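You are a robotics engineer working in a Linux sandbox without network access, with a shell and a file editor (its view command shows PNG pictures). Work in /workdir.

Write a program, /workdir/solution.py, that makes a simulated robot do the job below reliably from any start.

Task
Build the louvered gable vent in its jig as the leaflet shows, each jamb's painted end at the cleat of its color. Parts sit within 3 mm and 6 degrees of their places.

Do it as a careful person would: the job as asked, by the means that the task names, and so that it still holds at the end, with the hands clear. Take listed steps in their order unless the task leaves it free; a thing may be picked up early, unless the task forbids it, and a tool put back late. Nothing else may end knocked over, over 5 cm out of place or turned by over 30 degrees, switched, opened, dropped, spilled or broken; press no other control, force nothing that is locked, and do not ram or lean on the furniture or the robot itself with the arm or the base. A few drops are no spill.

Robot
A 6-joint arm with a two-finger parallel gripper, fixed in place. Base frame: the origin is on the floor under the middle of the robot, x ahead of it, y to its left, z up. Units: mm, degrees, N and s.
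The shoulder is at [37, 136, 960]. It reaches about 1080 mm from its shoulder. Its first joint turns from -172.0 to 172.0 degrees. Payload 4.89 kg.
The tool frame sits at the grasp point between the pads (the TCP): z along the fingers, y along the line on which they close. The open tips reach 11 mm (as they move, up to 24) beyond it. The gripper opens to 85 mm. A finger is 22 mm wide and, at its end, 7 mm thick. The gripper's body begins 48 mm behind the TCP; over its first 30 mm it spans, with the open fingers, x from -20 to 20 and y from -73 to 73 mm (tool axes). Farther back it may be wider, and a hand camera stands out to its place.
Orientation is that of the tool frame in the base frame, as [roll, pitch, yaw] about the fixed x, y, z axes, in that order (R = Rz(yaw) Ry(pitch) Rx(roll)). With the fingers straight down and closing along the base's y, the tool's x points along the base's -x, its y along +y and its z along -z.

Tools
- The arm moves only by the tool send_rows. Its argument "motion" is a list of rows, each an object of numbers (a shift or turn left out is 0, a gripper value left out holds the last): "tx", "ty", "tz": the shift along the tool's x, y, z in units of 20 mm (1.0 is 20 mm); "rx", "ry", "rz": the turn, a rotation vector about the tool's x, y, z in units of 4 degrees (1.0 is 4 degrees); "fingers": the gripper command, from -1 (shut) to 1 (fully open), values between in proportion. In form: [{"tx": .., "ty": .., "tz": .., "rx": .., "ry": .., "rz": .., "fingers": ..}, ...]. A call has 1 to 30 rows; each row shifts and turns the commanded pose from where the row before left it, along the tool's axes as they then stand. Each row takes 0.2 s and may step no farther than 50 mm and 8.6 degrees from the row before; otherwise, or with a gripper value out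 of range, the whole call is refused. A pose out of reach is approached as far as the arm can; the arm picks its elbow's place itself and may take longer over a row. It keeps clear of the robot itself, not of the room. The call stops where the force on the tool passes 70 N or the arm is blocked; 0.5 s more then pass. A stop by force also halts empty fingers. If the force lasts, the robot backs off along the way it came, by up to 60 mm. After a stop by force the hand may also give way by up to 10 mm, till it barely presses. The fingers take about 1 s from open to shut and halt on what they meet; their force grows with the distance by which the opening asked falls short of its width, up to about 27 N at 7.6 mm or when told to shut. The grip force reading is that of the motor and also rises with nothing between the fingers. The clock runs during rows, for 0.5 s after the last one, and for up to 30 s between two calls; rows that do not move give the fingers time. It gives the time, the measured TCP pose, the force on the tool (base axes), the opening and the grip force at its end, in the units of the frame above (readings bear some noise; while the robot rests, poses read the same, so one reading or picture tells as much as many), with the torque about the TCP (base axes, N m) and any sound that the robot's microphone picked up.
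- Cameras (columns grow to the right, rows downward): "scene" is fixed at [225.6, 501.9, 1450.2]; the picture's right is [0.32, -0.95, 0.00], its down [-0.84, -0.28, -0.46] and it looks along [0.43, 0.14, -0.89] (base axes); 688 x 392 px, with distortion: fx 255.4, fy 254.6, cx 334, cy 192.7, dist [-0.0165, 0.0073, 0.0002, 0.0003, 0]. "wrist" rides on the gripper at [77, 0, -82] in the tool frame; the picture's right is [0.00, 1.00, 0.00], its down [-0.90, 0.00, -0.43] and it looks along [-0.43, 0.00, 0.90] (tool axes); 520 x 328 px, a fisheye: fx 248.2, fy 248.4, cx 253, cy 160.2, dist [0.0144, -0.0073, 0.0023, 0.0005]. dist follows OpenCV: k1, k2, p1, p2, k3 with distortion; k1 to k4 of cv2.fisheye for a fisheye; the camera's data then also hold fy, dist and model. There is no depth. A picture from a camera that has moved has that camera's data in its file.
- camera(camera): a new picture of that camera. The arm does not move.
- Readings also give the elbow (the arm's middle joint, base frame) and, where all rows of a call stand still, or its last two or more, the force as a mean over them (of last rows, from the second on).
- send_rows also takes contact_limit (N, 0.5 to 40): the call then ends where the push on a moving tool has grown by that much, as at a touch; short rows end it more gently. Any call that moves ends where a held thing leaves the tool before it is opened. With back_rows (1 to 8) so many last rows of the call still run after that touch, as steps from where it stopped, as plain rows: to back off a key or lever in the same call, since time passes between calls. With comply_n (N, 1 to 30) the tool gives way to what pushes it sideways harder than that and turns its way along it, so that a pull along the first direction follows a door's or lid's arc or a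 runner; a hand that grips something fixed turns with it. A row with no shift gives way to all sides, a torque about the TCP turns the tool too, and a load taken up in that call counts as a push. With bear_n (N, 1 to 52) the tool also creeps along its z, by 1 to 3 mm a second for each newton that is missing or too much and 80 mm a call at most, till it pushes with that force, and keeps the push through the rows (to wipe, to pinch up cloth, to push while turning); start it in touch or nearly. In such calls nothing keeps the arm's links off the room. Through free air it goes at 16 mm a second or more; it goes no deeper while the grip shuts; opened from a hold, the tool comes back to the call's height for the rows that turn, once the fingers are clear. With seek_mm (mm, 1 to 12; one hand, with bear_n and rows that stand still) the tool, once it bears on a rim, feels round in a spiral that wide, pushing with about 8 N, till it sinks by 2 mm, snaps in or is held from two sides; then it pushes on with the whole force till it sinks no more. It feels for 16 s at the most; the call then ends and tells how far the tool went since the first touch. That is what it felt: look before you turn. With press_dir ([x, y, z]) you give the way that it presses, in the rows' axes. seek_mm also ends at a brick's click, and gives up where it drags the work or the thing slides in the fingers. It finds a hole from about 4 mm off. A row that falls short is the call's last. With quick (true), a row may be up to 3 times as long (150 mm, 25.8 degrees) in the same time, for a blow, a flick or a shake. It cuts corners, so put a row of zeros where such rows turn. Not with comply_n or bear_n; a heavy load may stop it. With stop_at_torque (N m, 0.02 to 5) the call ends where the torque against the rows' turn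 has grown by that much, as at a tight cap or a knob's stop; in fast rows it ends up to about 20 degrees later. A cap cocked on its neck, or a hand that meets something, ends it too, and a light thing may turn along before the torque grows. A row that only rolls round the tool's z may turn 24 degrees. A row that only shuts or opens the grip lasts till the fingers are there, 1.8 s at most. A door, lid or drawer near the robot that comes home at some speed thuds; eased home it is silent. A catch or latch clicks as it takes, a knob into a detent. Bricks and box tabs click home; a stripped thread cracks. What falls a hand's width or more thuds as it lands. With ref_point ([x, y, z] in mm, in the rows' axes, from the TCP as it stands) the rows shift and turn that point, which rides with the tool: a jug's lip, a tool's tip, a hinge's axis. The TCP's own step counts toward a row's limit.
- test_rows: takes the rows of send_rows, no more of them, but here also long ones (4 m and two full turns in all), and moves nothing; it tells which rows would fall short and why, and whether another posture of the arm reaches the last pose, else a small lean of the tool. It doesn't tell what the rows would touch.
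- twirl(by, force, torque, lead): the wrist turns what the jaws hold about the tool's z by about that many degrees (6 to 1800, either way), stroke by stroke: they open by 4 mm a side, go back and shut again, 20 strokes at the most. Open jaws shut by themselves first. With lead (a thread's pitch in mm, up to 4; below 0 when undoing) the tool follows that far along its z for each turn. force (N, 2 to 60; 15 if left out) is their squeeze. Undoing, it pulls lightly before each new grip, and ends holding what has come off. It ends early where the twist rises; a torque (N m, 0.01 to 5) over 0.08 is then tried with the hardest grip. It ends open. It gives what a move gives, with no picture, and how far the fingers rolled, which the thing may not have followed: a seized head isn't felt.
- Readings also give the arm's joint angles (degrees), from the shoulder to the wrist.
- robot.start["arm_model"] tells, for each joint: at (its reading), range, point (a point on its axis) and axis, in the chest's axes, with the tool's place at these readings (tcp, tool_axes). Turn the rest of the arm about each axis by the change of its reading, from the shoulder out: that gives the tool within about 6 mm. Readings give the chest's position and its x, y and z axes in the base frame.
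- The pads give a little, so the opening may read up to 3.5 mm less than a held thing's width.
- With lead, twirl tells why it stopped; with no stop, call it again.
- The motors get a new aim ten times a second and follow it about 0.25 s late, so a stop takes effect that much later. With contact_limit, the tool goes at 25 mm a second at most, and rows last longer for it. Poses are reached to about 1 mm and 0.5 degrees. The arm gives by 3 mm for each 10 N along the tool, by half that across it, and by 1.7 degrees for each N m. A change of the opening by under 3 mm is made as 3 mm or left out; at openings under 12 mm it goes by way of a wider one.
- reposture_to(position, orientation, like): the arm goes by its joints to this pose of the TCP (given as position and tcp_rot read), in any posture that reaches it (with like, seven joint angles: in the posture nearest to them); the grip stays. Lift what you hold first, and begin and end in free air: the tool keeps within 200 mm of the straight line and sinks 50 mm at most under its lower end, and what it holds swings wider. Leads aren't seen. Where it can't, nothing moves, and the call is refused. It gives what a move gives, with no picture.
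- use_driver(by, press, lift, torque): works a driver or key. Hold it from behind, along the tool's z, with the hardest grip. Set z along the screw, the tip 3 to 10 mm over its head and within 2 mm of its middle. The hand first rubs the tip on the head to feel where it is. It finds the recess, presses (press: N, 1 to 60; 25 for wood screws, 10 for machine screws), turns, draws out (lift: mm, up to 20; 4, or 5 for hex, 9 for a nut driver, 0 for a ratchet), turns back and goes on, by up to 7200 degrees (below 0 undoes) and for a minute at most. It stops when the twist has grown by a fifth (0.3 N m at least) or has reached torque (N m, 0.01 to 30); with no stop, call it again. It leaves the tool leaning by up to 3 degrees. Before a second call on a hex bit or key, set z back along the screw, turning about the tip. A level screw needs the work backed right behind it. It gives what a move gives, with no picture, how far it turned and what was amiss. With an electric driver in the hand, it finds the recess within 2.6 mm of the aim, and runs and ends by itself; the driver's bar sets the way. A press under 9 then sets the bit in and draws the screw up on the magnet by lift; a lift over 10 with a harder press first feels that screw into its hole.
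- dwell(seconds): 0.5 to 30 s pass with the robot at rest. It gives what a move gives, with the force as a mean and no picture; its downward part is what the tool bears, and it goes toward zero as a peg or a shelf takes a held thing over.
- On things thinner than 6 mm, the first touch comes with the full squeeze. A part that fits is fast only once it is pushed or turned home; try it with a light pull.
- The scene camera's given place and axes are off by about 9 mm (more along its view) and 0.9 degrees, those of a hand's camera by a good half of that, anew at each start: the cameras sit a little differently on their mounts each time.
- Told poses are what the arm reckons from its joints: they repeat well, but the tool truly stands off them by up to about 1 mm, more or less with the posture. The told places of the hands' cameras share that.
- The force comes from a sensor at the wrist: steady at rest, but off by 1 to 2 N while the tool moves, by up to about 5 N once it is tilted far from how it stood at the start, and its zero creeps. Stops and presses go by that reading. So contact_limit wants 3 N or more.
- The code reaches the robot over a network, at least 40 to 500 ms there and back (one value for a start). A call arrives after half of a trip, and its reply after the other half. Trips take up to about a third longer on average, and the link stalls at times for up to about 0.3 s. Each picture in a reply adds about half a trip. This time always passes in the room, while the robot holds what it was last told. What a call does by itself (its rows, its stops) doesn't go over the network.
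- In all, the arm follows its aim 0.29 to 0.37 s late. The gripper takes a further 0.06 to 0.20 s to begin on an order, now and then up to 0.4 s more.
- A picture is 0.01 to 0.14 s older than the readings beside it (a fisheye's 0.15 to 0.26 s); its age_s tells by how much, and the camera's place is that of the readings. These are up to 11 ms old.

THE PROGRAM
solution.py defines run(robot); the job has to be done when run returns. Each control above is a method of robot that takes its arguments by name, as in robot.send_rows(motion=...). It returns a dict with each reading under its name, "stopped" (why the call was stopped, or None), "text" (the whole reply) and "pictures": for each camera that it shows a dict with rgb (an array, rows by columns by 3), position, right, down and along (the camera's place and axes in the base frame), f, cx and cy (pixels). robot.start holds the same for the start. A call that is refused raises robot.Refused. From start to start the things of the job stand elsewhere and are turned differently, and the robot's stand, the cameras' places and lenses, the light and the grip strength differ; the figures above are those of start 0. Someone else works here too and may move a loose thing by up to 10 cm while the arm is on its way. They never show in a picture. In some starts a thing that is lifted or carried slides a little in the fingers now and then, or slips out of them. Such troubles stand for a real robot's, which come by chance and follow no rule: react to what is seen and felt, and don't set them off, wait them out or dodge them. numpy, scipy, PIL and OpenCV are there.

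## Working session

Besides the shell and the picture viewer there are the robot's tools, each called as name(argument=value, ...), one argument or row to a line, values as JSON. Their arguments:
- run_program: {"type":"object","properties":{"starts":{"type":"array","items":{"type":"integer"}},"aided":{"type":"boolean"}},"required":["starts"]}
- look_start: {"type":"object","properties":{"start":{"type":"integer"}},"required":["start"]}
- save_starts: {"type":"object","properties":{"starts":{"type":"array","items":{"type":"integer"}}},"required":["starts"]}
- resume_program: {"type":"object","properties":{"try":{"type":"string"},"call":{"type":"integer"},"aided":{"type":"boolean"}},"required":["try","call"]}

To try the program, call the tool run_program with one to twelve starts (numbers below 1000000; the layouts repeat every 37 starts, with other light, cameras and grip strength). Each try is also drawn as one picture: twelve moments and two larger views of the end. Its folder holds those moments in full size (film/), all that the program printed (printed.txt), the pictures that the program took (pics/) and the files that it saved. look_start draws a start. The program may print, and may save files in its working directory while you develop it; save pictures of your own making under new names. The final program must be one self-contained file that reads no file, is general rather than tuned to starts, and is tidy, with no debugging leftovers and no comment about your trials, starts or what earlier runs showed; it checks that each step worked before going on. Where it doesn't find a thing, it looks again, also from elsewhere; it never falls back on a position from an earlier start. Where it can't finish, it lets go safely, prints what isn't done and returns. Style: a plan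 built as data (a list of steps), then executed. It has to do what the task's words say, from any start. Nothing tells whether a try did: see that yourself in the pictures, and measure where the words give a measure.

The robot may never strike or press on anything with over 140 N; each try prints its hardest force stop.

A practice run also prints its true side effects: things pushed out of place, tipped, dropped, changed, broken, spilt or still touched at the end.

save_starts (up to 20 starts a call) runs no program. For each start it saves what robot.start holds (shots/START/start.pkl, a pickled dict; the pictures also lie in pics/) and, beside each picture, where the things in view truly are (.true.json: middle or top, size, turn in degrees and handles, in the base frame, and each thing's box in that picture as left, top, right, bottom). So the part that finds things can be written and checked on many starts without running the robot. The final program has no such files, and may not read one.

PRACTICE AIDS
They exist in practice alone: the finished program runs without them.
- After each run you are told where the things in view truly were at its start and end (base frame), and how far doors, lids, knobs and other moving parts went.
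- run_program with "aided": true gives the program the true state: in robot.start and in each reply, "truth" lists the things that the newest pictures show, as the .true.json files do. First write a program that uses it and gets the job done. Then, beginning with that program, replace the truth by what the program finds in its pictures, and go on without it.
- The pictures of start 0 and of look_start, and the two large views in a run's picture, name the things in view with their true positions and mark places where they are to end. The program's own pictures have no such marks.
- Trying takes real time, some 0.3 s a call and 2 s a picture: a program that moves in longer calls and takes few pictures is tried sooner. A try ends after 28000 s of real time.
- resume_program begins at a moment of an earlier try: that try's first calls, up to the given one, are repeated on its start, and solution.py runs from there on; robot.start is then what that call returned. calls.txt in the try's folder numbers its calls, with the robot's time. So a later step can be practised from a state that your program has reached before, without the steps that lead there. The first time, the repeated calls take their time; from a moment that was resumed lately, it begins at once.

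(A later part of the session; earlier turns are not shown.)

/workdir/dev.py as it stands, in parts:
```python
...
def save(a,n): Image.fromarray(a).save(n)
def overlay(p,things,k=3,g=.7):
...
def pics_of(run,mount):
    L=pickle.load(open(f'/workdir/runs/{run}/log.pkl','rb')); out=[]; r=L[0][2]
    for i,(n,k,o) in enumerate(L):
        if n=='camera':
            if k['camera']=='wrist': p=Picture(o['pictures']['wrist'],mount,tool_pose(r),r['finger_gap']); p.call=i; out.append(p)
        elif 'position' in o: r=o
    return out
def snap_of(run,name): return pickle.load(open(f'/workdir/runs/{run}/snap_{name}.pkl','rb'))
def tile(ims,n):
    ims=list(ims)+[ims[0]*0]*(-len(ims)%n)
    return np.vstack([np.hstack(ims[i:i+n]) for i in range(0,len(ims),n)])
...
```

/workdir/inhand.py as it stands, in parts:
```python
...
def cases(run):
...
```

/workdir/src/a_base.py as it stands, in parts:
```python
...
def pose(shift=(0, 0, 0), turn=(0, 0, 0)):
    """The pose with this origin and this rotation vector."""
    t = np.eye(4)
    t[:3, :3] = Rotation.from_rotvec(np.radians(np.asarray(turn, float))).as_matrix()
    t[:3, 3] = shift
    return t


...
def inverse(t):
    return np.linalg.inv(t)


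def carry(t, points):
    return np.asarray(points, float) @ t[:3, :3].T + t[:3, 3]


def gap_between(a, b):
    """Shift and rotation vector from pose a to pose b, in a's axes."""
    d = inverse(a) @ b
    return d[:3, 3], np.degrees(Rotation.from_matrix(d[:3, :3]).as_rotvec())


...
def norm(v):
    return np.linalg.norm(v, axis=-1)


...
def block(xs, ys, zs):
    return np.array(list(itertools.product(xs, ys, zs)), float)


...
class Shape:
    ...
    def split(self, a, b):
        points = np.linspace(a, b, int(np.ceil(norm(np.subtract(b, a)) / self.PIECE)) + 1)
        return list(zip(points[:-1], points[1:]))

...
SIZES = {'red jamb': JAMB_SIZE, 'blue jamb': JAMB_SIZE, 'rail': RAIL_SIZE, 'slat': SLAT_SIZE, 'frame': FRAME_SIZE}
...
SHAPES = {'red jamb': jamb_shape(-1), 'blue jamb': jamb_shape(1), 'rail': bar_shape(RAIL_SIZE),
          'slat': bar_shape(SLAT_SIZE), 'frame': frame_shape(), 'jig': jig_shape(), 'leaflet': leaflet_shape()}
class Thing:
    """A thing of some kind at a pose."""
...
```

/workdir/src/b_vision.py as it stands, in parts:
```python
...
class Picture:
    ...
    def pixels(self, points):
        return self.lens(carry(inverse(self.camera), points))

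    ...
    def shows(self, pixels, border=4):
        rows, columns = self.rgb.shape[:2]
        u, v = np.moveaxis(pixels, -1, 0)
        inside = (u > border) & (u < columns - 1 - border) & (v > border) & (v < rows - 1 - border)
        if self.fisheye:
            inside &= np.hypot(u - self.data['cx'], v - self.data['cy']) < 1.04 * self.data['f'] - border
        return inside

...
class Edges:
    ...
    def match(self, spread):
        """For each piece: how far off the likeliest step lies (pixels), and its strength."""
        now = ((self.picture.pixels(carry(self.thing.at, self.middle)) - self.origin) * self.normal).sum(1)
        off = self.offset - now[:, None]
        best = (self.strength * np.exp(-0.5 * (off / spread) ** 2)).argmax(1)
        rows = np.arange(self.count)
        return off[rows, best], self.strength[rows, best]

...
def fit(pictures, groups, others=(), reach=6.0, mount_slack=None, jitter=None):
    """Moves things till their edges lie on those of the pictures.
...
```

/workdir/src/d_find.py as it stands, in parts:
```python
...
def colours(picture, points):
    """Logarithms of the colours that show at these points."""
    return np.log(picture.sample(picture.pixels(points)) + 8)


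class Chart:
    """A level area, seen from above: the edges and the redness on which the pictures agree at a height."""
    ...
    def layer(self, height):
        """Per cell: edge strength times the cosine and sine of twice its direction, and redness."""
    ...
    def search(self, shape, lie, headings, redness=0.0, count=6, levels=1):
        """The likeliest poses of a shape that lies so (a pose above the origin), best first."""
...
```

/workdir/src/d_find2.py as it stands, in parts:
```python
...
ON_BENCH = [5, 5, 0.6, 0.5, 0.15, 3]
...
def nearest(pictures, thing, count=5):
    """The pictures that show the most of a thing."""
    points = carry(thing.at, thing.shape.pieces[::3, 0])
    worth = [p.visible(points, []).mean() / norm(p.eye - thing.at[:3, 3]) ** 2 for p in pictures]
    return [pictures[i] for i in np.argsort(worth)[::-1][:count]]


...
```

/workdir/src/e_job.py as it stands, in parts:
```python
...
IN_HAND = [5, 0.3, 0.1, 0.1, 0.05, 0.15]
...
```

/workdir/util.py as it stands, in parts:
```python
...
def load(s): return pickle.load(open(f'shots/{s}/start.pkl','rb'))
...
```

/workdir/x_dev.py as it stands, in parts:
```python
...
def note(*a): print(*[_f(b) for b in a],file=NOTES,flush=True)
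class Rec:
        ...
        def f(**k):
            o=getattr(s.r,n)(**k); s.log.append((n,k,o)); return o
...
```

```bash
cd /workdir && cat > t13.py <<'E'
from dev import *
L=pickle.load(open('runs/019_start91/log.pkl','rb'))
for i in range(200,210):
    n,k,o=L[i]
    print(i,n,len(k.get('motion',[])),o.get('time'),o.get('position'),o.get('force'),o.get('finger_gap'),[(t['centre'],t['yaw']) for t in (o.get('truth') or []) if 'face' in t['name']])
print(L[205][2]['text'])
run='019_start90'; d=snap_of(run,245); mount=d['arm']['mount']; P=[p for p in pics_of(run,mount) if 220<p.call<=245]; print(len(P))
jig=Thing(*d['jig'][1:]); placed=[Thing(*t[1:]) for t in d['placed']]
tr=Thing('slat',pose((712,477,772),Z*-42)); note(fit(nearest(P,tr),[([tr],ON_BENCH)],[jig]+placed)[tr])
chart=Chart(P,jig.at@pose((20,50,0)),(580,350))
for s,at in chart.search(SHAPES['slat'],pose(Z*772),range(0,180,2),.12,count=25): 
    g=gap_between(jig.at,at); print('%.2f'%s,g[0][:2].round(),round(g[1][2]),'<<<' if norm(at[:2,3]-tr.at[:2,3])<20 else '',end=' | ')
Lr=chart.layer(798); save(np.clip(np.dstack([norm(Lr[...,:2]),norm(Lr[...,:2]),Lr[...,2]*.5+.3])*300,0,255).astype(np.uint8)[::-1].repeat(2,0).repeat(2,1),'v/a.png')
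E
python t13.py
```

```text
200 send_rows 5 410.8 [627.5, 465.8, 915.2] [0.0, -0.4, -0.7] 85.2 [([356.0, 654.0, 747.0], -146.0)]
201 camera 0 None None None None [([356.0, 654.0, 747.0], -146.0)]
202 send_rows 15 415.0 [443.5, 714.3, 874.4] [0.7, -0.3, 0.0] 85.2 [([356.0, 654.0, 747.0], -146.0)]
203 camera 0 None None None None [([356.0, 654.0, 747.0], -146.0)]
204 send_rows 6 417.3 [444.5, 714.2, 800.2] [0.8, 0.4, -0.1] 46.5 [([356.0, 654.0, 747.0], -146.0)]
205 send_rows 9 419.9 [444.8, 714.5, 764.8] [0.1, 0.3, 0.0] 46.5 [([292.0, 590.0, 747.0], -145.0)]
206 send_rows 2 421.8 [444.8, 714.5, 764.8] [0.0, 0.5, 0.1] 0.0 [([292.0, 590.0, 747.0], -145.0)]
207 camera 0 None None None None [([292.0, 590.0, 747.0], -145.0)]
208 camera 0 None None None None [([292.0, 590.0, 747.0], -145.0)]
209 send_rows 2 423.6 [444.8, 714.5, 764.8] [0.6, 0.3, 0.4] 12.0 [([292.0, 590.0, 747.0], -145.0)]
time: 419.9
position: [444.8, 714.5, 764.8]
tcp_rot: [-179.8, -0.3, 124.3]
force: [0.1, 0.3, 0.0]
ft_torque: [-0.04, 0.02, 0.0]
finger_gap: 46.5
finger_force: 0.0
joint angles: [52.1, 56.7, 0.0, 61.6, 118.2, 89.7, 107.7]
elbow: [272.9, 285.1, 1192.8]
joints allow a turn about the tool's z of: [60.0, -280.0]
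chest position: [-0.0, 0.1, 960.0]
chest axes: [[1.0, 0.0, 0.0], [0.0, 1.0, 0.0], [0.0, 0.0, 1.0]]
12
(0.65 226.2)
0.46 [  8. -27.] 0  | 0.44 [-108.   15.] 90  | 0.43 [332.  35.] 178 <<< | 0.43 [10.  9.] 0  | 0.41 [-2. 37.] 0  | 0.40 [-12.  21.] 0  | 0.37 [ -2. -83.] 0  | 0.37 [ 10. 109.] 0  | 0.36 [ -2. -35.] 0  | 0.36 [-116.   -3.] 90  | 0.35 [-10. -97.] 0  | 0.34 [94. 13.] 90  | 0.34 [-12.  45.] 0  | 0.33 [-2. -1.] 2  | 0.33 [412.  33.] 178  | 0.33 [-98.  13.] 90  | 0.32 [-2. 91.] 0  | 0.31 [116.   7.] 90  | 0.29 [ 10. -57.] 0  | 0.29 [ 10. -49.] 0  | 0.28 [ -2. 101.] 0  | 0.27 [108.   5.] 90  | 0.26 [-490.  207.] 90  | 0.26 [-442.  -39.] 100  | 0.25 [-76. -35.] 176  | 
```

View /workdir/v/a.png

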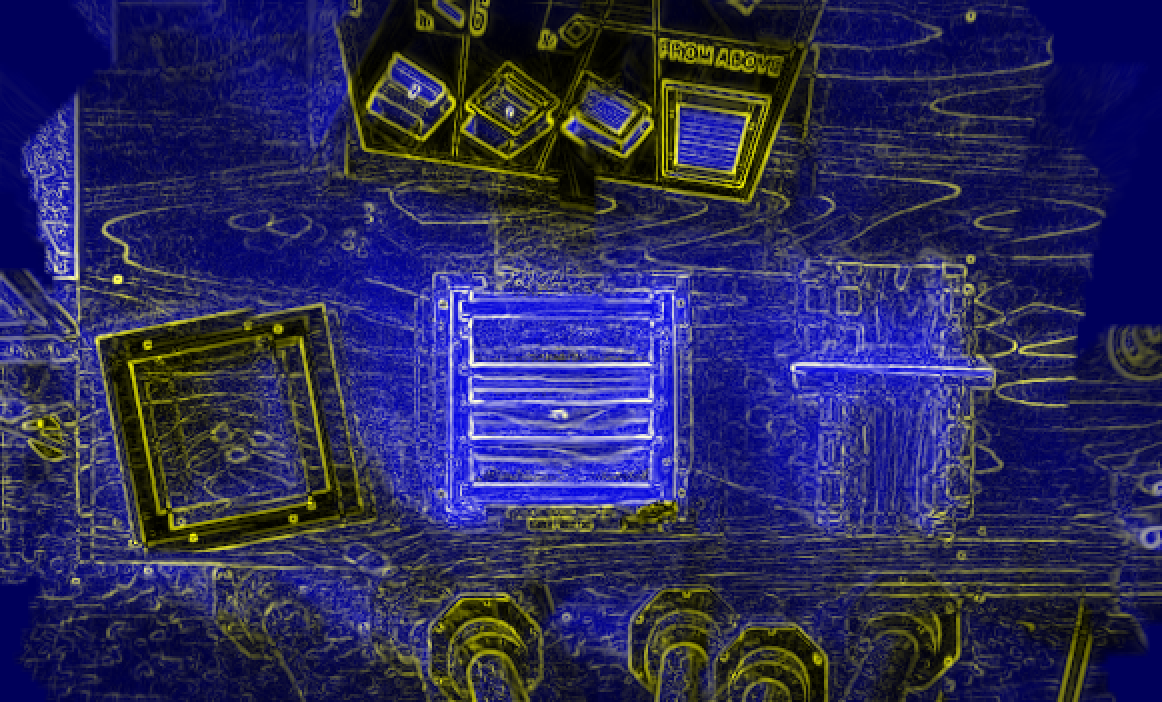

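```bash
cd /workdir && cat > t14.py <<'E'
from inhand import *
E=collections.defaultdict(list)
for run in [r.split('/')[1] for r in sorted(glob.glob('runs/019*'))]:
    for kind,cost,a,b,hold,tr in cases(run):
        if kind=='frame':
            res=[]; t0=time.time()
            for pitch,dz in itertools.product((-8,-4,0,4,8),(0,5)):
                t=Thing(kind,b.tool@pose((0,0,16+dz),Y*pitch)@pose(-Z*16)@hold)
                for r in (10,5): f=fit([b],[([t],[3,3,3,2,2,1])],(),r)[t]
                res.append((f[0],f[1],inverse(b.tool)@t.at@inverse(hold)))
            res.sort(key=lambda r:-r[0]); t=Thing(kind,a.tool@hold); f=fit([a],[([t],[3,3,.1,.05,.05,1])],(),6)[t]
            g=gap_between(pose(Z*16),res[0][2]@pose(Z*16))
            note(run[-2:],'grip',f,'best',res[0][:2],g,'next',[r[0] for r in res[1:4]],tr,time.time()-t0)
        else:
            for tag,p in (('grip',a),('check',b)):
                t=Thing(kind,p.tool@hold); f=fit([p],[([t],IN_HAND)],(),8)[t]; e=fit.edges[0]
                off,st=e.match(.8); pc=t.shape.pieces[e.index]; end=(np.abs(pc[:,:,0]).min(1)>SIZES[kind][0]/2-.1)&(pc[:,:,2].min(1)>20)&(carry(hold,pc[:,0])[:,0]>0)
                E[kind[-4:],tag].append('%.2f/%.2f/%.1f'%(f[0],(st*(abs(off)<1.5))[end].max(initial=-1),gap_between(p.tool@hold,t.at)[0][0]*np.sign(hold[0,0])))
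for k,v in E.items(): print(k,' '.join(v))
E
python t14.py
```

```text
88 grip (0.84 62.3) best (0.81 52.2) ((-0.76 -0.66 -1.06) (3.94 -0.53 0.10)) next (0.79 0.78 0.78)  (-0.37 0.71 -0.91) tilt 0 #191 0.16
89 grip (0.90 59.9) best (0.89 57.8) ((-0.97 0.22 0.60) (0.17 0.13 -0.05)) next (0.89 0.89 0.89)  (-0.86 0.51 -0.64) tilt 0 #211 0.18
91 grip (0.84 56.1) best (0.83 56.1) ((-0.49 0.81 -0.28) (0.40 -0.06 0.07)) next (0.82 0.81 0.81)  (0.51 -0.10 0.18) tilt 0 #245 0.17
92 grip (0.78 53.9) best (0.83 71.9) ((-0.10 -0.11 6.05) (-3.29 0.18 0.20)) next (0.76 0.75 0.75)  (-0.77 1.30 -8.85) tilt 3 #236 0.16
93 grip (0.84 52.5) best (0.79 41.6) ((0.19 0.42 -0.66) (4.14 0.24 0.00)) next (0.79 0.79 0.79)  (-0.06 0.45 -0.36) tilt 0 #232 0.16
94 grip (0.83 55.7) best (0.78 54.8) ((1.06 0.03 -0.23) (-0.00 -0.62 -0.04)) next (0.76 0.76 0.76)  (0.51 0.65 -0.33) tilt 0 #203 0.14
95 grip (0.90 47.0) best (0.81 46.5) ((-0.15 0.75 -0.87) (-0.48 -1.62 -0.06)) next (0.78 0.78 0.77)  (-0.91 -0.26 -1.48) tilt 0 #237 0.16
96 grip (0.89 57.9) best (0.84 76.0) ((-1.24 1.11 1.09) (-1.31 -6.08 -0.11)) next (0.84 0.83 0.83)  (-0.30 0.84 -2.11) tilt 7 #207 0.17
97 grip (0.80 52.2) best (0.82 51.4) ((-0.63 -0.05 -0.14) (0.06 0.08 0.48)) next (0.82 0.81 0.77)  (-0.21 -0.47 -1.16) tilt 0 #194 0.17
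('jamb', 'grip') 0.88/0.13/-0.2 0.84/0.26/-0.2 0.82/0.13/-0.2 0.81/0.24/0.3 0.77/0.00/-0.0 0.79/0.10/0.1 0.65/0.18/-0.1 0.64/0.14/-0.1 0.87/0.17/0.3 0.76/0.21/0.0 0.70/0.07/-0.3 0.73/0.00/-0.7 0.88/0.32/0.3 0.81/0.09/0.3 0.74/0.14/-0.6 0.81/0.04/0.1 0.82/0.00/-0.2 0.70/0.10/-0.0 0.60/0.28/0.1 0.80/0.15/0.4
('jamb', 'check') 0.86/0.16/-0.5 0.82/0.10/0.1 0.85/0.14/-0.0 0.78/0.05/0.0 0.74/0.09/-0.3 0.73/0.13/-0.2 0.61/0.07/-0.4 0.81/0.12/0.1 0.72/0.05/0.0 0.59/0.00/0.3 0.53/0.20/0.7 0.77/0.12/-0.9 0.92/0.11/-0.0 0.74/0.11/0.0 0.78/0.13/-0.6 0.78/0.05/0.1 0.55/0.00/-0.6 0.67/0.14/0.0 0.83/0.26/-0.2 0.74/0.16/0.5
('rail', 'grip') 0.75/0.13/0.1 0.42/0.11/-0.3 0.90/0.08/-0.3 0.80/0.12/-0.6 0.84/0.08/-0.1 0.83/0.08/0.1 0.70/0.07/0.9 0.79/0.06/1.0 0.76/0.08/0.1 0.62/0.08/-0.2 0.74/0.06/-0.7 0.27/0.10/-1.0 0.87/0.06/-0.5 0.68/-1.00/-0.3 0.75/0.10/0.6 0.81/0.23/-0.3 0.74/0.07/0.3 0.74/0.00/0.4 0.69/0.09/0.9 0.68/0.14/-0.4
('rail', 'check') 0.90/0.32/1.3 0.90/0.24/0.2 0.70/0.12/-0.9 0.79/0.18/0.5 0.75/0.06/0.2 0.84/0.09/1.1 0.80/0.18/1.0 0.83/0.19/1.0 0.79/0.05/0.2 0.92/0.05/-0.3 0.45/0.05/0.4 0.92/0.20/-0.6 0.64/0.07/-0.3 0.64/-1.00/-0.1 0.77/0.08/-0.4 0.85/0.19/-1.2 0.87/0.10/0.1 0.50/0.10/1.9 0.82/0.19/0.8 0.87/0.11/-0.2
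('slat', 'grip') 0.62/0.07/0.2 0.80/0.07/-0.0 0.79/0.06/0.4 0.88/0.09/-0.0 0.66/0.06/-0.5 0.69/0.12/0.1 0.70/0.00/0.3 0.78/0.11/0.7 0.87/0.00/-1.1 0.76/0.00/-1.2 0.75/0.07/0.0 0.54/0.04/-0.5 0.82/0.06/-0.5 0.82/0.06/-0.0 0.88/0.07/0.0 0.69/0.16/-0.2 0.62/0.16/0.1 0.76/0.14/0.1 0.84/0.11/-0.4 0.64/0.14/-0.4 0.72/0.10/-0.3 0.88/0.08/-0.7 0.78/0.12/-0.4 0.86/0.07/-0.2 0.93/0.09/-0.3 0.93/0.07/-0.2 0.93/0.08/0.6 0.87/0.07/0.4 0.90/0.07/-0.2 0.83/0.07/-0.4 0.86/0.09/-0.5 0.87/0.00/0.5 0.70/0.00/0.8 0.87/0.00/-0.8 0.78/0.10/-0.5 0.86/0.04/0.1 0.98/0.07/-0.3 1.00/0.04/0.6 0.98/0.07/-0.3
('slat', 'check') 0.70/0.12/-0.1 0.68/0.24/2.1 0.85/0.25/1.6 0.83/0.14/0.9 0.86/0.19/1.0 0.98/0.25/-0.1 0.91/0.21/0.6 0.99/0.40/0.9 0.94/0.00/-0.5 0.85/0.00/-1.0 0.83/0.11/0.6 0.82/0.12/0.5 0.69/0.10/0.2 0.80/0.07/0.4 0.73/0.08/0.3 0.82/0.11/-0.2 0.98/0.09/-0.1 0.97/0.12/-0.2 0.70/0.13/-0.6 0.54/0.09/1.2 0.63/0.22/-0.6 0.78/0.24/-0.4 0.89/0.24/-0.1 0.85/0.27/2.0 0.98/0.17/0.6 0.97/0.18/0.6 1.00/0.13/0.0 0.86/0.15/1.1 0.85/0.11/-0.2 0.88/0.12/-0.4 0.65/0.10/-0.5 0.79/0.11/0.9 0.84/0.00/0.9 0.84/0.11/0.9 0.67/0.00/-1.6 0.94/0.09/0.5 0.97/0.13/0.8 0.93/0.12/1.0 1.00/0.09/-0.2
```

```bash
cd /workdir && cat > t15.py <<'E'
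from inhand import *
ims=[]; out=[]
def end_step(p,t):
    size=SIZES[t.kind]; sgn=np.sign((inverse(p.tool)@t.at)[0,0]); xs=np.arange(-50,20,.5)
    ys=np.linspace(-.3,.3,5)*size[1]
    if 'jamb' in t.kind: ys=np.linspace(2.5,7,5)*(1 if 'red' in t.kind else -1)
    pts=carry(t.at,block(sgn*(size[0]/2+xs),ys,[size[2]/2])).reshape(len(xs),-1,3)
    c=colours(p,pts).mean(1); ok=p.shows(p.pixels(pts[:,2]),1)
    st=norm(c[6:]-c[:-6])*ok[6:]; x=xs[3:-3]
    return st[abs(x)<3].max(),st[x<-6].max(),xs[ok].max()
for run in [r.split('/')[1] for r in sorted(glob.glob('runs/019*'))]:
    for kind,cost,a,b,hold,tr in cases(run):
        if kind=='frame': continue
        t=Thing(kind,a.tool@hold); r=end_step(a,t); out.append(r)
        if r[0]<.3: 
            ims.append(overlay(a,[t],k=2)[:240,380:640]); note(run[-2:],kind,r)
out=np.array(out); print(np.percentile(out,[0,5,25,50,75,95,100],axis=0).T)
save(tile(ims[:12],6),'v/a.png')
E
python t15.py
```

```text
94 rail (0.00 0.06 -9.50)
[[ 0.    0.36  0.49  0.58  0.76  1.25  2.11]
 [ 0.03  0.06  0.1   0.13  0.39  0.98  1.19]
 [-9.5   6.    9.5  14.5  18.75 19.5  19.5 ]]
```

View /workdir/v/a.png

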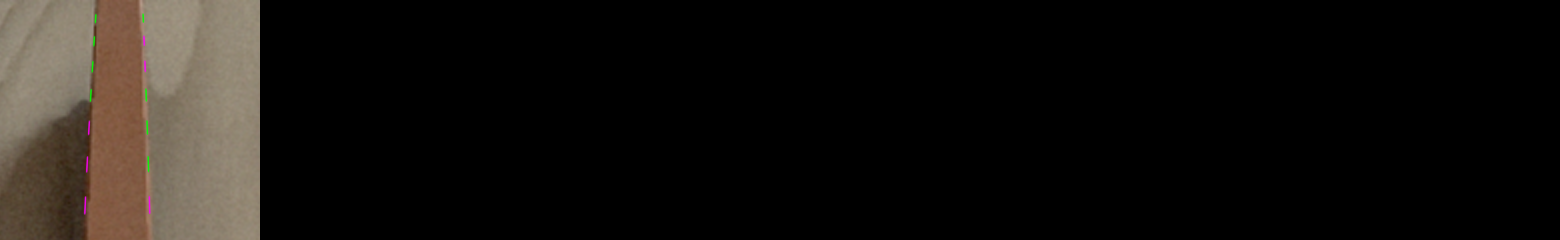

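```bash
cd /workdir && ls && wc -l src/*.py && cat src/a_base.py src/b_vision.py
```

```text
ba.py
build.py
dev.py
inhand.py
jigs.json
jigs.py
leaf.pkl
metro.py
pics
plan_t.py
reach.py
reach2.py
runs
shots
solution.py
src
src_old
start0
t1.pkl
t1.py
t10.py
t11.py
t12.py
t13.py
t14.py
t15.py
t2.py
t3.py
t4.py
t5.py
t6.py
t7.py
t8.py
t9.py
util.py
v
x_dev.py
x_rec.py
x_survey.py
x_t.py
  264 src/a_base.py
  201 src/b_vision.py
  126 src/c_arm.py
   85 src/d_find.py
  140 src/d_find2.py
  346 src/e_job.py
 1162 total
"""Builds the louvered gable vent in its jig.

Every part has an edge model that is fitted to pictures of the wrist camera, on the bench, in the
hand and in the jig. Lengths are in mm, angles in degrees, poses are 4 x 4 matrices.
"""
import collections
import itertools

import cv2
import numpy as np
from scipy.spatial import ConvexHull
from scipy.spatial.transform import Rotation

X, Y, Z = np.eye(3)


class Trouble(Exception):
    """A step did not go as planned."""


# ---------------------------------------------------------------- poses

def pose(shift=(0, 0, 0), turn=(0, 0, 0)):
    """The pose with this origin and this rotation vector."""
    t = np.eye(4)
    t[:3, :3] = Rotation.from_rotvec(np.radians(np.asarray(turn, float))).as_matrix()
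    t[:3, 3] = shift
    return t


def turned(axis, angle):
    return pose(turn=axis * angle)


def inverse(t):
    return np.linalg.inv(t)


def carry(t, points):
    return np.asarray(points, float) @ t[:3, :3].T + t[:3, 3]


def gap_between(a, b):
    """Shift and rotation vector from pose a to pose b, in a's axes."""
    d = inverse(a) @ b
    return d[:3, 3], np.degrees(Rotation.from_matrix(d[:3, :3]).as_rotvec())


def blend(a, b, share):
    shift, turn = gap_between(a, b)
    return a @ pose(shift * share, turn * share)


def heading(t):
    return np.degrees(np.arctan2(t[1, 0], t[0, 0]))


def norm(v):
    return np.linalg.norm(v, axis=-1)


def unit(v):
    return v / np.maximum(norm(v), 1e-9)[..., None]


def wrapped(angle, period=360.0):
    return (angle + period / 2) % period - period / 2


def sin(angle):
    return np.sin(np.radians(angle))


def cos(angle):
    return np.cos(np.radians(angle))


def tan(angle):
    return np.tan(np.radians(angle))


# ---------------------------------------------------------------- shapes

def block(xs, ys, zs):
    return np.array(list(itertools.product(xs, ys, zs)), float)


def chamfered(xs, ys, zs, chamfer):
    inset = np.array([chamfer, -chamfer])
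    return np.vstack([block(xs, ys, (zs[0], zs[1] - chamfer)),
                      block(np.sort(xs) + inset, np.sort(ys) + inset, zs[1:])])


def ring(centre, radius, sides=8):
    angles = np.arange(sides + 1) * 360 / sides
    points = np.asarray(centre) + radius * np.stack([cos(angles), sin(angles), 0 * angles], 1)
    return list(zip(points[:-1], points[1:]))


def faces_of(solid):
    """The planes (outward normal, offset) that bound a convex solid."""
    planes = ConvexHull(solid).equations
    return planes[np.unique(planes.round(3) + 0.0, axis=0, return_index=True)[1]]


class Shape:
    """Convex solids and the short pieces of line that show on them: creases and marks."""

    PIECE = 12.0

    def __init__(self, solids, marks=(), plain=()):
        self.corners = np.vstack(list(solids) + list(plain))
        self.radius = norm(self.corners).max()
        hulls = [faces_of(s) for s in list(solids) + list(plain)]
        most = max(len(h) for h in hulls)
        self.planes = np.array([h[np.arange(most) % len(h)] for h in hulls])
        pieces = [p for mark in marks for p in self.split(*mark)]
        for solid, hull in zip(solids, hulls):
            on = np.abs(solid @ hull[:, :3].T + hull[:, 3]) < 1e-4
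            for i, j in itertools.combinations(range(len(hull)), 2):
                ends = solid[on[:, i] & on[:, j]]
                if len(ends) >= 2:
                    pieces += [p for p in self.split(ends[0], ends[-1]) if self.is_crease(*p)]
        self.pieces = np.array(pieces).reshape(-1, 2, 3)

    def split(self, a, b):
        points = np.linspace(a, b, int(np.ceil(norm(np.subtract(b, a)) / self.PIECE)) + 1)
        return list(zip(points[:-1], points[1:]))

    def holds(self, points, margin=0.0):
        depth = np.einsum('nk,spk->nsp', points, self.planes[..., :3]) + self.planes[..., 3]
        return (depth < margin).all(2).any(1)

    def is_crease(self, a, b):
        u, v = np.linalg.svd((b - a)[None])[2][1:]
        angles = np.arange(24)[:, None] * 15 + 7
        inside = self.holds((a + b) / 2 + 0.2 * (cos(angles) * u + sin(angles) * v))
        return 0 < inside.sum() < 24 and (inside == np.roll(inside, 12)).any()

    def hides(self, eye, points):
        """Which points (in the shape's axes) it hides from the eye."""
        rays = points - eye
        height = self.planes[..., :3] @ eye + self.planes[..., 3] + 0.02
        rate = np.einsum('nk,spk->nsp', rays, self.planes[..., :3])
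        rate[np.abs(rate) < 1e-9] = 1e-9
        cut = -height / rate
        enter = np.where(rate < 0, cut, 0).max(2)
        leave = np.where(rate > 0, cut, 1).min(2)
        return ((leave - enter) * norm(rays)[:, None] > 0.3).any(1)


# Parts: x along the length, y across, z up, the origin in the middle.
JAMB_SIZE = np.array([220.0, 18.0, 56.0])
RAIL_SIZE = np.array([201.0, 14.7, 50.0])
SLAT_SIZE = np.array([201.0, 8.0, 52.0])
FRAME_SIZE = np.array([248.0, 234.0, 15.0])
SIZES = {'red jamb': JAMB_SIZE, 'blue jamb': JAMB_SIZE, 'rail': RAIL_SIZE, 'slat': SLAT_SIZE, 'frame': FRAME_SIZE}
FRAME_BAR = 32.2
JAMB_X = 101.0                 # a jamb's middle from the jig's
RAIL_Y, RAIL_GROOVE = 92.0, (15.2, 17.6)       # the groove's width at its floor and at its top
MOUTHS_Y, MOUTH = (-36.4, -0.4, 35.6, 71.6), 11.0
LOUVER = 35.0                  # the slats' lean from upright, away from the painted ends
GROOVE_FLOOR = 6.0
DOWEL_Y, DOWEL_OUT = 60.0, 4.5
JIG_BOARD, STAND_BOARD = 12.0, 6.0
LEAFLET = (420.0, 152.0, 264.0)    # width, and how far back and how high its top edge lies


def bar_shape(size):
    return Shape([block(*[(-s / 2, s / 2) for s in size])])


def jamb_shape(side):
    """A jamb with its painted end at -x and its grooves towards side * y."""
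    end, half, top = JAMB_SIZE / 2
    floor = GROOVE_FLOOR - top
    run = (top - floor) * tan(LOUVER)
    walls = [(y + s * MOUTH / 2 - run, y + s * MOUTH / 2) for y in MOUTHS_Y for s in (-1, 1)]
    walls += [tuple(y + s * width / 2 for width in RAIL_GROOVE) for y in (-RAIL_Y, RAIL_Y) for s in (-1, 1)]
    walls = sorted(walls + [(-end, -end), (end, end)])
    front = (0, side * half)
    teeth = [np.vstack([block((a[0], b[0]), front, [floor]), block((a[1], b[1]), front, [top])])
             for a, b in zip(walls[::2], walls[1::2])]
    body = [block((-end, end), (0, -side * half), (-top, top)), block((-end, end), front, (-top, floor))]
    paint, back = walls[1][1], -side * half
    marks = [((paint, 0, top), (paint, back, top)), ((paint, back, top), (paint, back, -top))]
    dowels = [block((-2.6, 2.6), (-2.6, 2.6), (0, 10)) + (s * DOWEL_Y, -side * DOWEL_OUT, top) for s in (-1, 1)]
    return Shape(body + teeth, marks, dowels)


def frame_shape():
    x, y, z = FRAME_SIZE / 2
    inner_x, inner_y = x - FRAME_BAR, y - FRAME_BAR
    bars = [block((s * inner_x, s * x), (-y, y), (-z, z)) for s in (-1, 1)]
    bars += [block((-inner_x, inner_x), (s * inner_y, s * y), (-z, z)) for s in (-1, 1)]
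    holes = block((-1, 1), (-1, 1), [1]) * (JAMB_X + DOWEL_OUT, DOWEL_Y, z)
    return Shape(bars, [piece for hole in holes for piece in ring(hole, 3.6)])


def jig_shape():
    """The jig: x from the red cleat to the blue one, y away from them, the origin on its board."""
    solids = [block((-129, 129), (-129, 129), (-JIG_BOARD, 0)), chamfered((-91.5, 91.5), (-110.5, 110.5), (0, 6), 1.8)]
    marks = []
    for sx, sy in itertools.product((-1, 1), repeat=2):
        solids += [chamfered((sx * 110.5, sx * 128.5), (sy * 70, sy * 128.5), (0, 16), 3),
                   chamfered((sx * 70, sx * 114), (sy * 110.5, sy * 128.5), (0, 16), 3)]
        marks += ring((sx * 119, sy * 95.6, 17), 3.2)
    return Shape(solids, marks)


def leaflet_shape():
    width, back, height = LEAFLET
    sides = (-width / 2, width / 2)
    return Shape([np.vstack([block(sides, (0, back + 20), [0]), block(sides, (back, back + 20), [height])])])


def finger_reach(opening):
    """How far the finger tips stand out beyond the TCP."""
    return 24 - 57 * (1 - np.sqrt(1 - ((opening / 2 - 5) / 59) ** 2))


def hand_shape(opening):
    """The fingers and their links, somewhat larger than life, in the tool's axes."""
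    half, tip = opening / 2, finger_reach(opening)
    solids = []
    for s in (-1, 1):
        solids += [np.vstack([block((-12, 12), (s * (half - 1), s * (half + 9)), [tip + 1.5]),
                              block((-12, 12), (s * (half - 1), s * (half + 16)), [tip - 14, tip - 45])]),
                   np.vstack([block((-21, 21), (s * (half - 1), s * (half + 28)), [tip - 39]),
                              block((-21, 21), (0, s * 78), [-85])])]
    return Shape([], plain=solids)


def hand_points(opening):
    """Points on the outside of the fingers, and on the gripper's body, the camera and the wrist."""
    half, tip, across = opening / 2, finger_reach(opening), np.linspace(-1, 1, 7)
    finger = np.vstack([block(11 * across, (half, half + 7), [tip]),
                        block(11 * across, [half + 13], (tip - 12, tip - 24, tip - 36)),
                        block(20 * across, (half + 5, half + 16, half + 27), [tip - 48]),
                        block(20 * across, (25, half + 30), (-50, -75))])
    body = [block(20 * across, 18 * across, [-48]), block(38 * across, 36 * across, [-78]),
            block(78 + 23 * across, 24 * across, (-72, -105))]
    body += [np.array(ring(-Z * back, radius))[:, 0] for back, radius in ((130, 45), (180, 45), (230, 60), (290, 65))]
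    return np.vstack([finger, finger * (1, -1, 1)]), np.vstack(body)


SHAPES = {'red jamb': jamb_shape(-1), 'blue jamb': jamb_shape(1), 'rail': bar_shape(RAIL_SIZE),
          'slat': bar_shape(SLAT_SIZE), 'frame': frame_shape(), 'jig': jig_shape(), 'leaflet': leaflet_shape()}


class Thing:
    """A thing of some kind at a pose."""

    def __init__(self, kind, at):
        self.kind, self.at, self.shape = kind, at, SHAPES[kind]


def is_clear(points, things, margin):
    for thing in things:
        near = carry(inverse(thing.at), points)
        near = near[norm(near) < thing.shape.radius + 2 * margin]
        if len(near) and thing.shape.holds(near, margin).any():
            return False
    return True


# ---------------------------------------------------------------- pictures

class Picture:
    """One picture. `mount` is the camera's true pose in its told one."""

    def __init__(self, data, mount, tool=None, opening=None):
        self.data, self.mount, self.tool = data, mount, tool
        self.rgb = cv2.GaussianBlur(data['rgb'].astype(np.float32), (0, 0), 0.6)
        self.fisheye = data.get('model') == 'fisheye'
        self.told = pose(data['position'])
        self.told[:3, :3] = Rotation.from_matrix(np.stack([data[k] for k in ('right', 'down', 'along')], 1)).as_matrix()
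        self.hand = None if tool is None else hand_shape(opening)

    @property
    def camera(self):
        return self.told @ self.mount

    @property
    def eye(self):
        return self.camera[:3, 3]

    def lens(self, points):
        """Pixels of points given in the camera's axes."""
        x, y, z = np.moveaxis(points, -1, 0)
        k = self.data['dist']
        if self.fisheye:
            r = np.hypot(x, y) + 1e-9
            t = np.arctan2(r, z)
            scale = t * (1 + t * t * (k[0] + t * t * (k[1] + t * t * (k[2] + t * t * k[3])))) / r
            u, v = x * scale, y * scale
        else:
            a, b = (np.clip(c / np.maximum(z, 1e-3), -3, 3) for c in (x, y))
            r2 = a * a + b * b
            scale = 1 + r2 * (k[0] + r2 * (k[1] + r2 * k[4]))
            u = a * scale + 2 * k[2] * a * b + k[3] * (r2 + 2 * a * a)
            v = b * scale + 2 * k[3] * a * b + k[2] * (r2 + 2 * b * b)
        return np.stack([self.data['cx'] + self.data['f'] * u, self.data['cy'] + self.data['fy'] * v], -1)

    def pixels(self, points):
        return self.lens(carry(inverse(self.camera), points))

    def on_level(self, pixels, height):
        """Where the rays through these pixels meet a level plane (NaN if they pass above it)."""
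        flat = (np.asarray(pixels, float) - (self.data['cx'], self.data['cy'])) / (self.data['f'], self.data['fy'])
        wanted = flat.copy()
        for _ in range(5):
            radius = norm(flat)[..., None]
            rays = np.concatenate([unit(flat) * np.sin(radius), np.cos(radius)] if self.fisheye
                                  else [flat, np.ones_like(radius)], -1)
            flat += wanted - (self.lens(rays) - (self.data['cx'], self.data['cy'])) / (self.data['f'], self.data['fy'])
        rays = rays @ self.camera[:3, :3].T
        return self.eye + rays * (height - self.eye[2]) / np.where(rays[..., 2:] < -0.1, rays[..., 2:], np.nan)

    def shows(self, pixels, border=4):
        rows, columns = self.rgb.shape[:2]
        u, v = np.moveaxis(pixels, -1, 0)
        inside = (u > border) & (u < columns - 1 - border) & (v > border) & (v < rows - 1 - border)
        if self.fisheye:
            inside &= np.hypot(u - self.data['cx'], v - self.data['cy']) < 1.04 * self.data['f'] - border
        return inside

    def sample(self, pixels, image=None):
        flat = pixels.reshape(-1, pixels.shape[-2], 2).astype(np.float32)
        out = cv2.remap(self.rgb if image is None else image, flat[..., 0], flat[..., 1], cv2.INTER_LINEAR,
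                        borderMode=cv2.BORDER_REPLICATE)
        return out.reshape(pixels.shape[:-1] + out.shape[2:])

    def visible(self, points, things):
        """Which points lie in the picture and are hidden neither by the hand nor by the things."""
        seen = self.shows(self.pixels(points))
        screens = [(t.shape, t.at) for t in things] + ([(self.hand, self.tool)] if self.hand else [])
        for shape, at in screens:
            if seen.any():
                back = inverse(at)
                seen[seen] = ~shape.hides(carry(back, self.eye), carry(back, points[seen]))
        return seen


class Edges:
    """The visible pieces of a thing in a picture, and the colour steps found across each of them."""

    STEP = 0.5

    def __init__(self, picture, thing, others, reach):
        self.picture, self.thing = picture, thing
        pieces = thing.shape.pieces
        along = np.linspace(0.12, 0.88, 8)[:, None]
        points = carry(thing.at, pieces[:, :1] + along * (pieces[:, 1:] - pieces[:, :1]))
        screens = [thing] + [t for t in others if t is not thing]
        seen = picture.visible(points[:, [0, -1]].reshape(-1, 3), screens).reshape(-1, 2).all(1)
        pixels = picture.pixels(points)
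        seen &= norm(pixels[:, -1] - pixels[:, 0]) > 1.0
        pixels, self.index = pixels[seen], np.flatnonzero(seen)
        self.middle = pieces[seen].mean(1)
        self.count = len(pixels)
        if not self.count:
            return
        chord = pixels[:, -1] - pixels[:, 0]
        self.normal = unit(chord)[:, ::-1] * (1, -1)
        self.origin = picture.pixels(carry(thing.at, self.middle))
        across = np.arange(-reach - 1, reach + 1.01, self.STEP)
        spots = pixels[:, :, None] + across[:, None] * self.normal[:, None, None]
        profile = picture.sample(spots).mean(1)
        slope = norm(profile[:, 2:] - profile[:, :-2])
        left, peak, right = slope[:, :-2], slope[:, 1:-1], slope[:, 2:]
        is_step = (peak > left) & (peak >= right) & picture.shows(spots[:, 4, 2:-2], 1)
        self.strength = is_step * peak / (norm(profile[:, 2:-2]) + 60)
        bend = np.minimum(left - 2 * peak + right, -1e-9)
        self.offset = across[2:-2] + self.STEP * np.clip((left - right) / (2 * bend), -0.5, 0.5)
        self.weight = np.minimum(norm(chord) / 8, 1) * np.where(self.crowded(chord), 0.15, 1)

    def crowded(self, chord):
        """Which pieces have a parallel neighbour too near to be told from it."""
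        apart = self.origin[None] - self.origin[:, None]
        across = np.abs(np.einsum('ijk,ik->ij', apart, self.normal))
        along = np.abs(np.einsum('ijk,ik->ij', apart, unit(chord)))
        parallel = np.abs(self.normal @ self.normal.T) > 0.95
        return (parallel & (across > 0.2) & (across < 2.5) & (along < 0.6 * norm(chord)[:, None])).any(1)

    def match(self, spread):
        """For each piece: how far off the likeliest step lies (pixels), and its strength."""
        now = ((self.picture.pixels(carry(self.thing.at, self.middle)) - self.origin) * self.normal).sum(1)
        off = self.offset - now[:, None]
        best = (self.strength * np.exp(-0.5 * (off / spread) ** 2)).argmax(1)
        rows = np.arange(self.count)
        return off[rows, best], self.strength[rows, best]

    def slopes(self):
        """How the pieces move across the picture with the thing's pose and with the camera's."""
        to_camera = inverse(self.picture.camera) @ self.thing.at
        points = carry(to_camera, self.middle)
        lens = self.picture.lens
        rate = np.stack([((lens(points + 0.05 * e) - lens(points - 0.05 * e)) * self.normal).sum(1) * 10
                         for e in np.eye(3)], 1)
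        own = rate @ to_camera[:3, :3]
        return (np.hstack([own, np.radians(np.cross(self.middle, own))]),
                -np.hstack([rate, np.radians(np.cross(points, rate))]))


def fit(pictures, groups, others=(), reach=6.0, mount_slack=None, jitter=None):
    """Moves things till their edges lie on those of the pictures.

    A group is (things, slack): they move as one, and slack holds the likely error of the first
    one's pose along and about its own axes. A thing may be in several groups. With mount_slack the
    camera's mount is fitted too, with jitter a small error of each picture's pose.
    Returns the share of each thing's visible edges that was found, and their number.
    """
    things = list(dict.fromkeys(t for members, _ in groups for t in members))
    slacks = [slack for _, slack in groups]
    slacks += [mount_slack] * (mount_slack is not None) + [jitter] * (len(pictures) if jitter is not None else 0)
    stiffness = 1 / np.maximum(np.concatenate(slacks), 1e-4) ** 2
    moved = np.zeros(len(stiffness))
    told = [p.told for p in pictures]
    screens = list(dict.fromkeys([*things, *others]))
    for window, spreads in ((reach, reach * np.array([0.7, 0.5, 0.35, 0.25])), (3.0, (1.2, 1.0, 0.8, 0.8))):
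        edges = [e for e in (Edges(p, t, screens, window) for p in pictures for t in things) if e.count]
        for spread in spreads:
            normal, pull = np.diag(stiffness), -stiffness * moved
            for e in edges:
                off, strength = e.match(spread)
                weight = e.weight * strength ** 2 / (strength ** 2 + 0.04 ** 2) / (1 + (off / (0.5 * spread)) ** 2)
                of_thing, of_camera = e.slopes()
                rows = np.zeros((e.count, len(moved)))
                for k, (members, _) in enumerate(groups):
                    if e.thing in members:
                        local = inverse(members[0].at) @ e.thing.at
                        push = of_thing[:, :3] @ local[:3, :3].T
                        twist = of_thing[:, 3:] @ local[:3, :3].T + np.radians(np.cross(local[:3, 3], push))
                        rows[:, 6 * k:6 * k + 6] = np.hstack([push, twist])
                k = 6 * len(groups)
                if mount_slack is not None:
                    rows[:, k:k + 6] = of_camera
                    k += 6
                if jitter is not None:
                    k += 6 * pictures.index(e.picture)
                    rows[:, k:k + 6] = of_camera
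                weighted = rows.T * weight / (0.5 * spread) ** 2
                normal += weighted @ rows
                pull += weighted @ off
            step = np.linalg.solve(normal, pull)
            moved += step
            steps = iter(pose(s[:3], s[3:]) for s in step.reshape(-1, 6))
            for members, _ in groups:
                change = members[0].at @ next(steps) @ inverse(members[0].at)
                for thing in members:
                    thing.at = change @ thing.at
            if mount_slack is not None:
                pictures[0].mount[:] = pictures[0].mount @ next(steps)
            for picture, change in zip(pictures, steps):
                picture.told = picture.told @ change
    found = {t: [0.0, 0.0] for t in things}
    for e in edges:
        off, strength = e.match(0.8)
        found[e.thing][0] += (e.weight * (np.abs(off) < 0.9) * np.minimum(strength / 0.04, 1)).sum()
        found[e.thing][1] += e.weight.sum()
    fit.edges = edges; fit.moved = moved; fit.cov = np.linalg.inv(normal); fit.told = [p.told for p in pictures]  # DEV
    for picture, was in zip(pictures, told):
        picture.told = was
    return {t: (hit / max(total, 1e-9), total) for t, (hit, total) in found.items()}
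```

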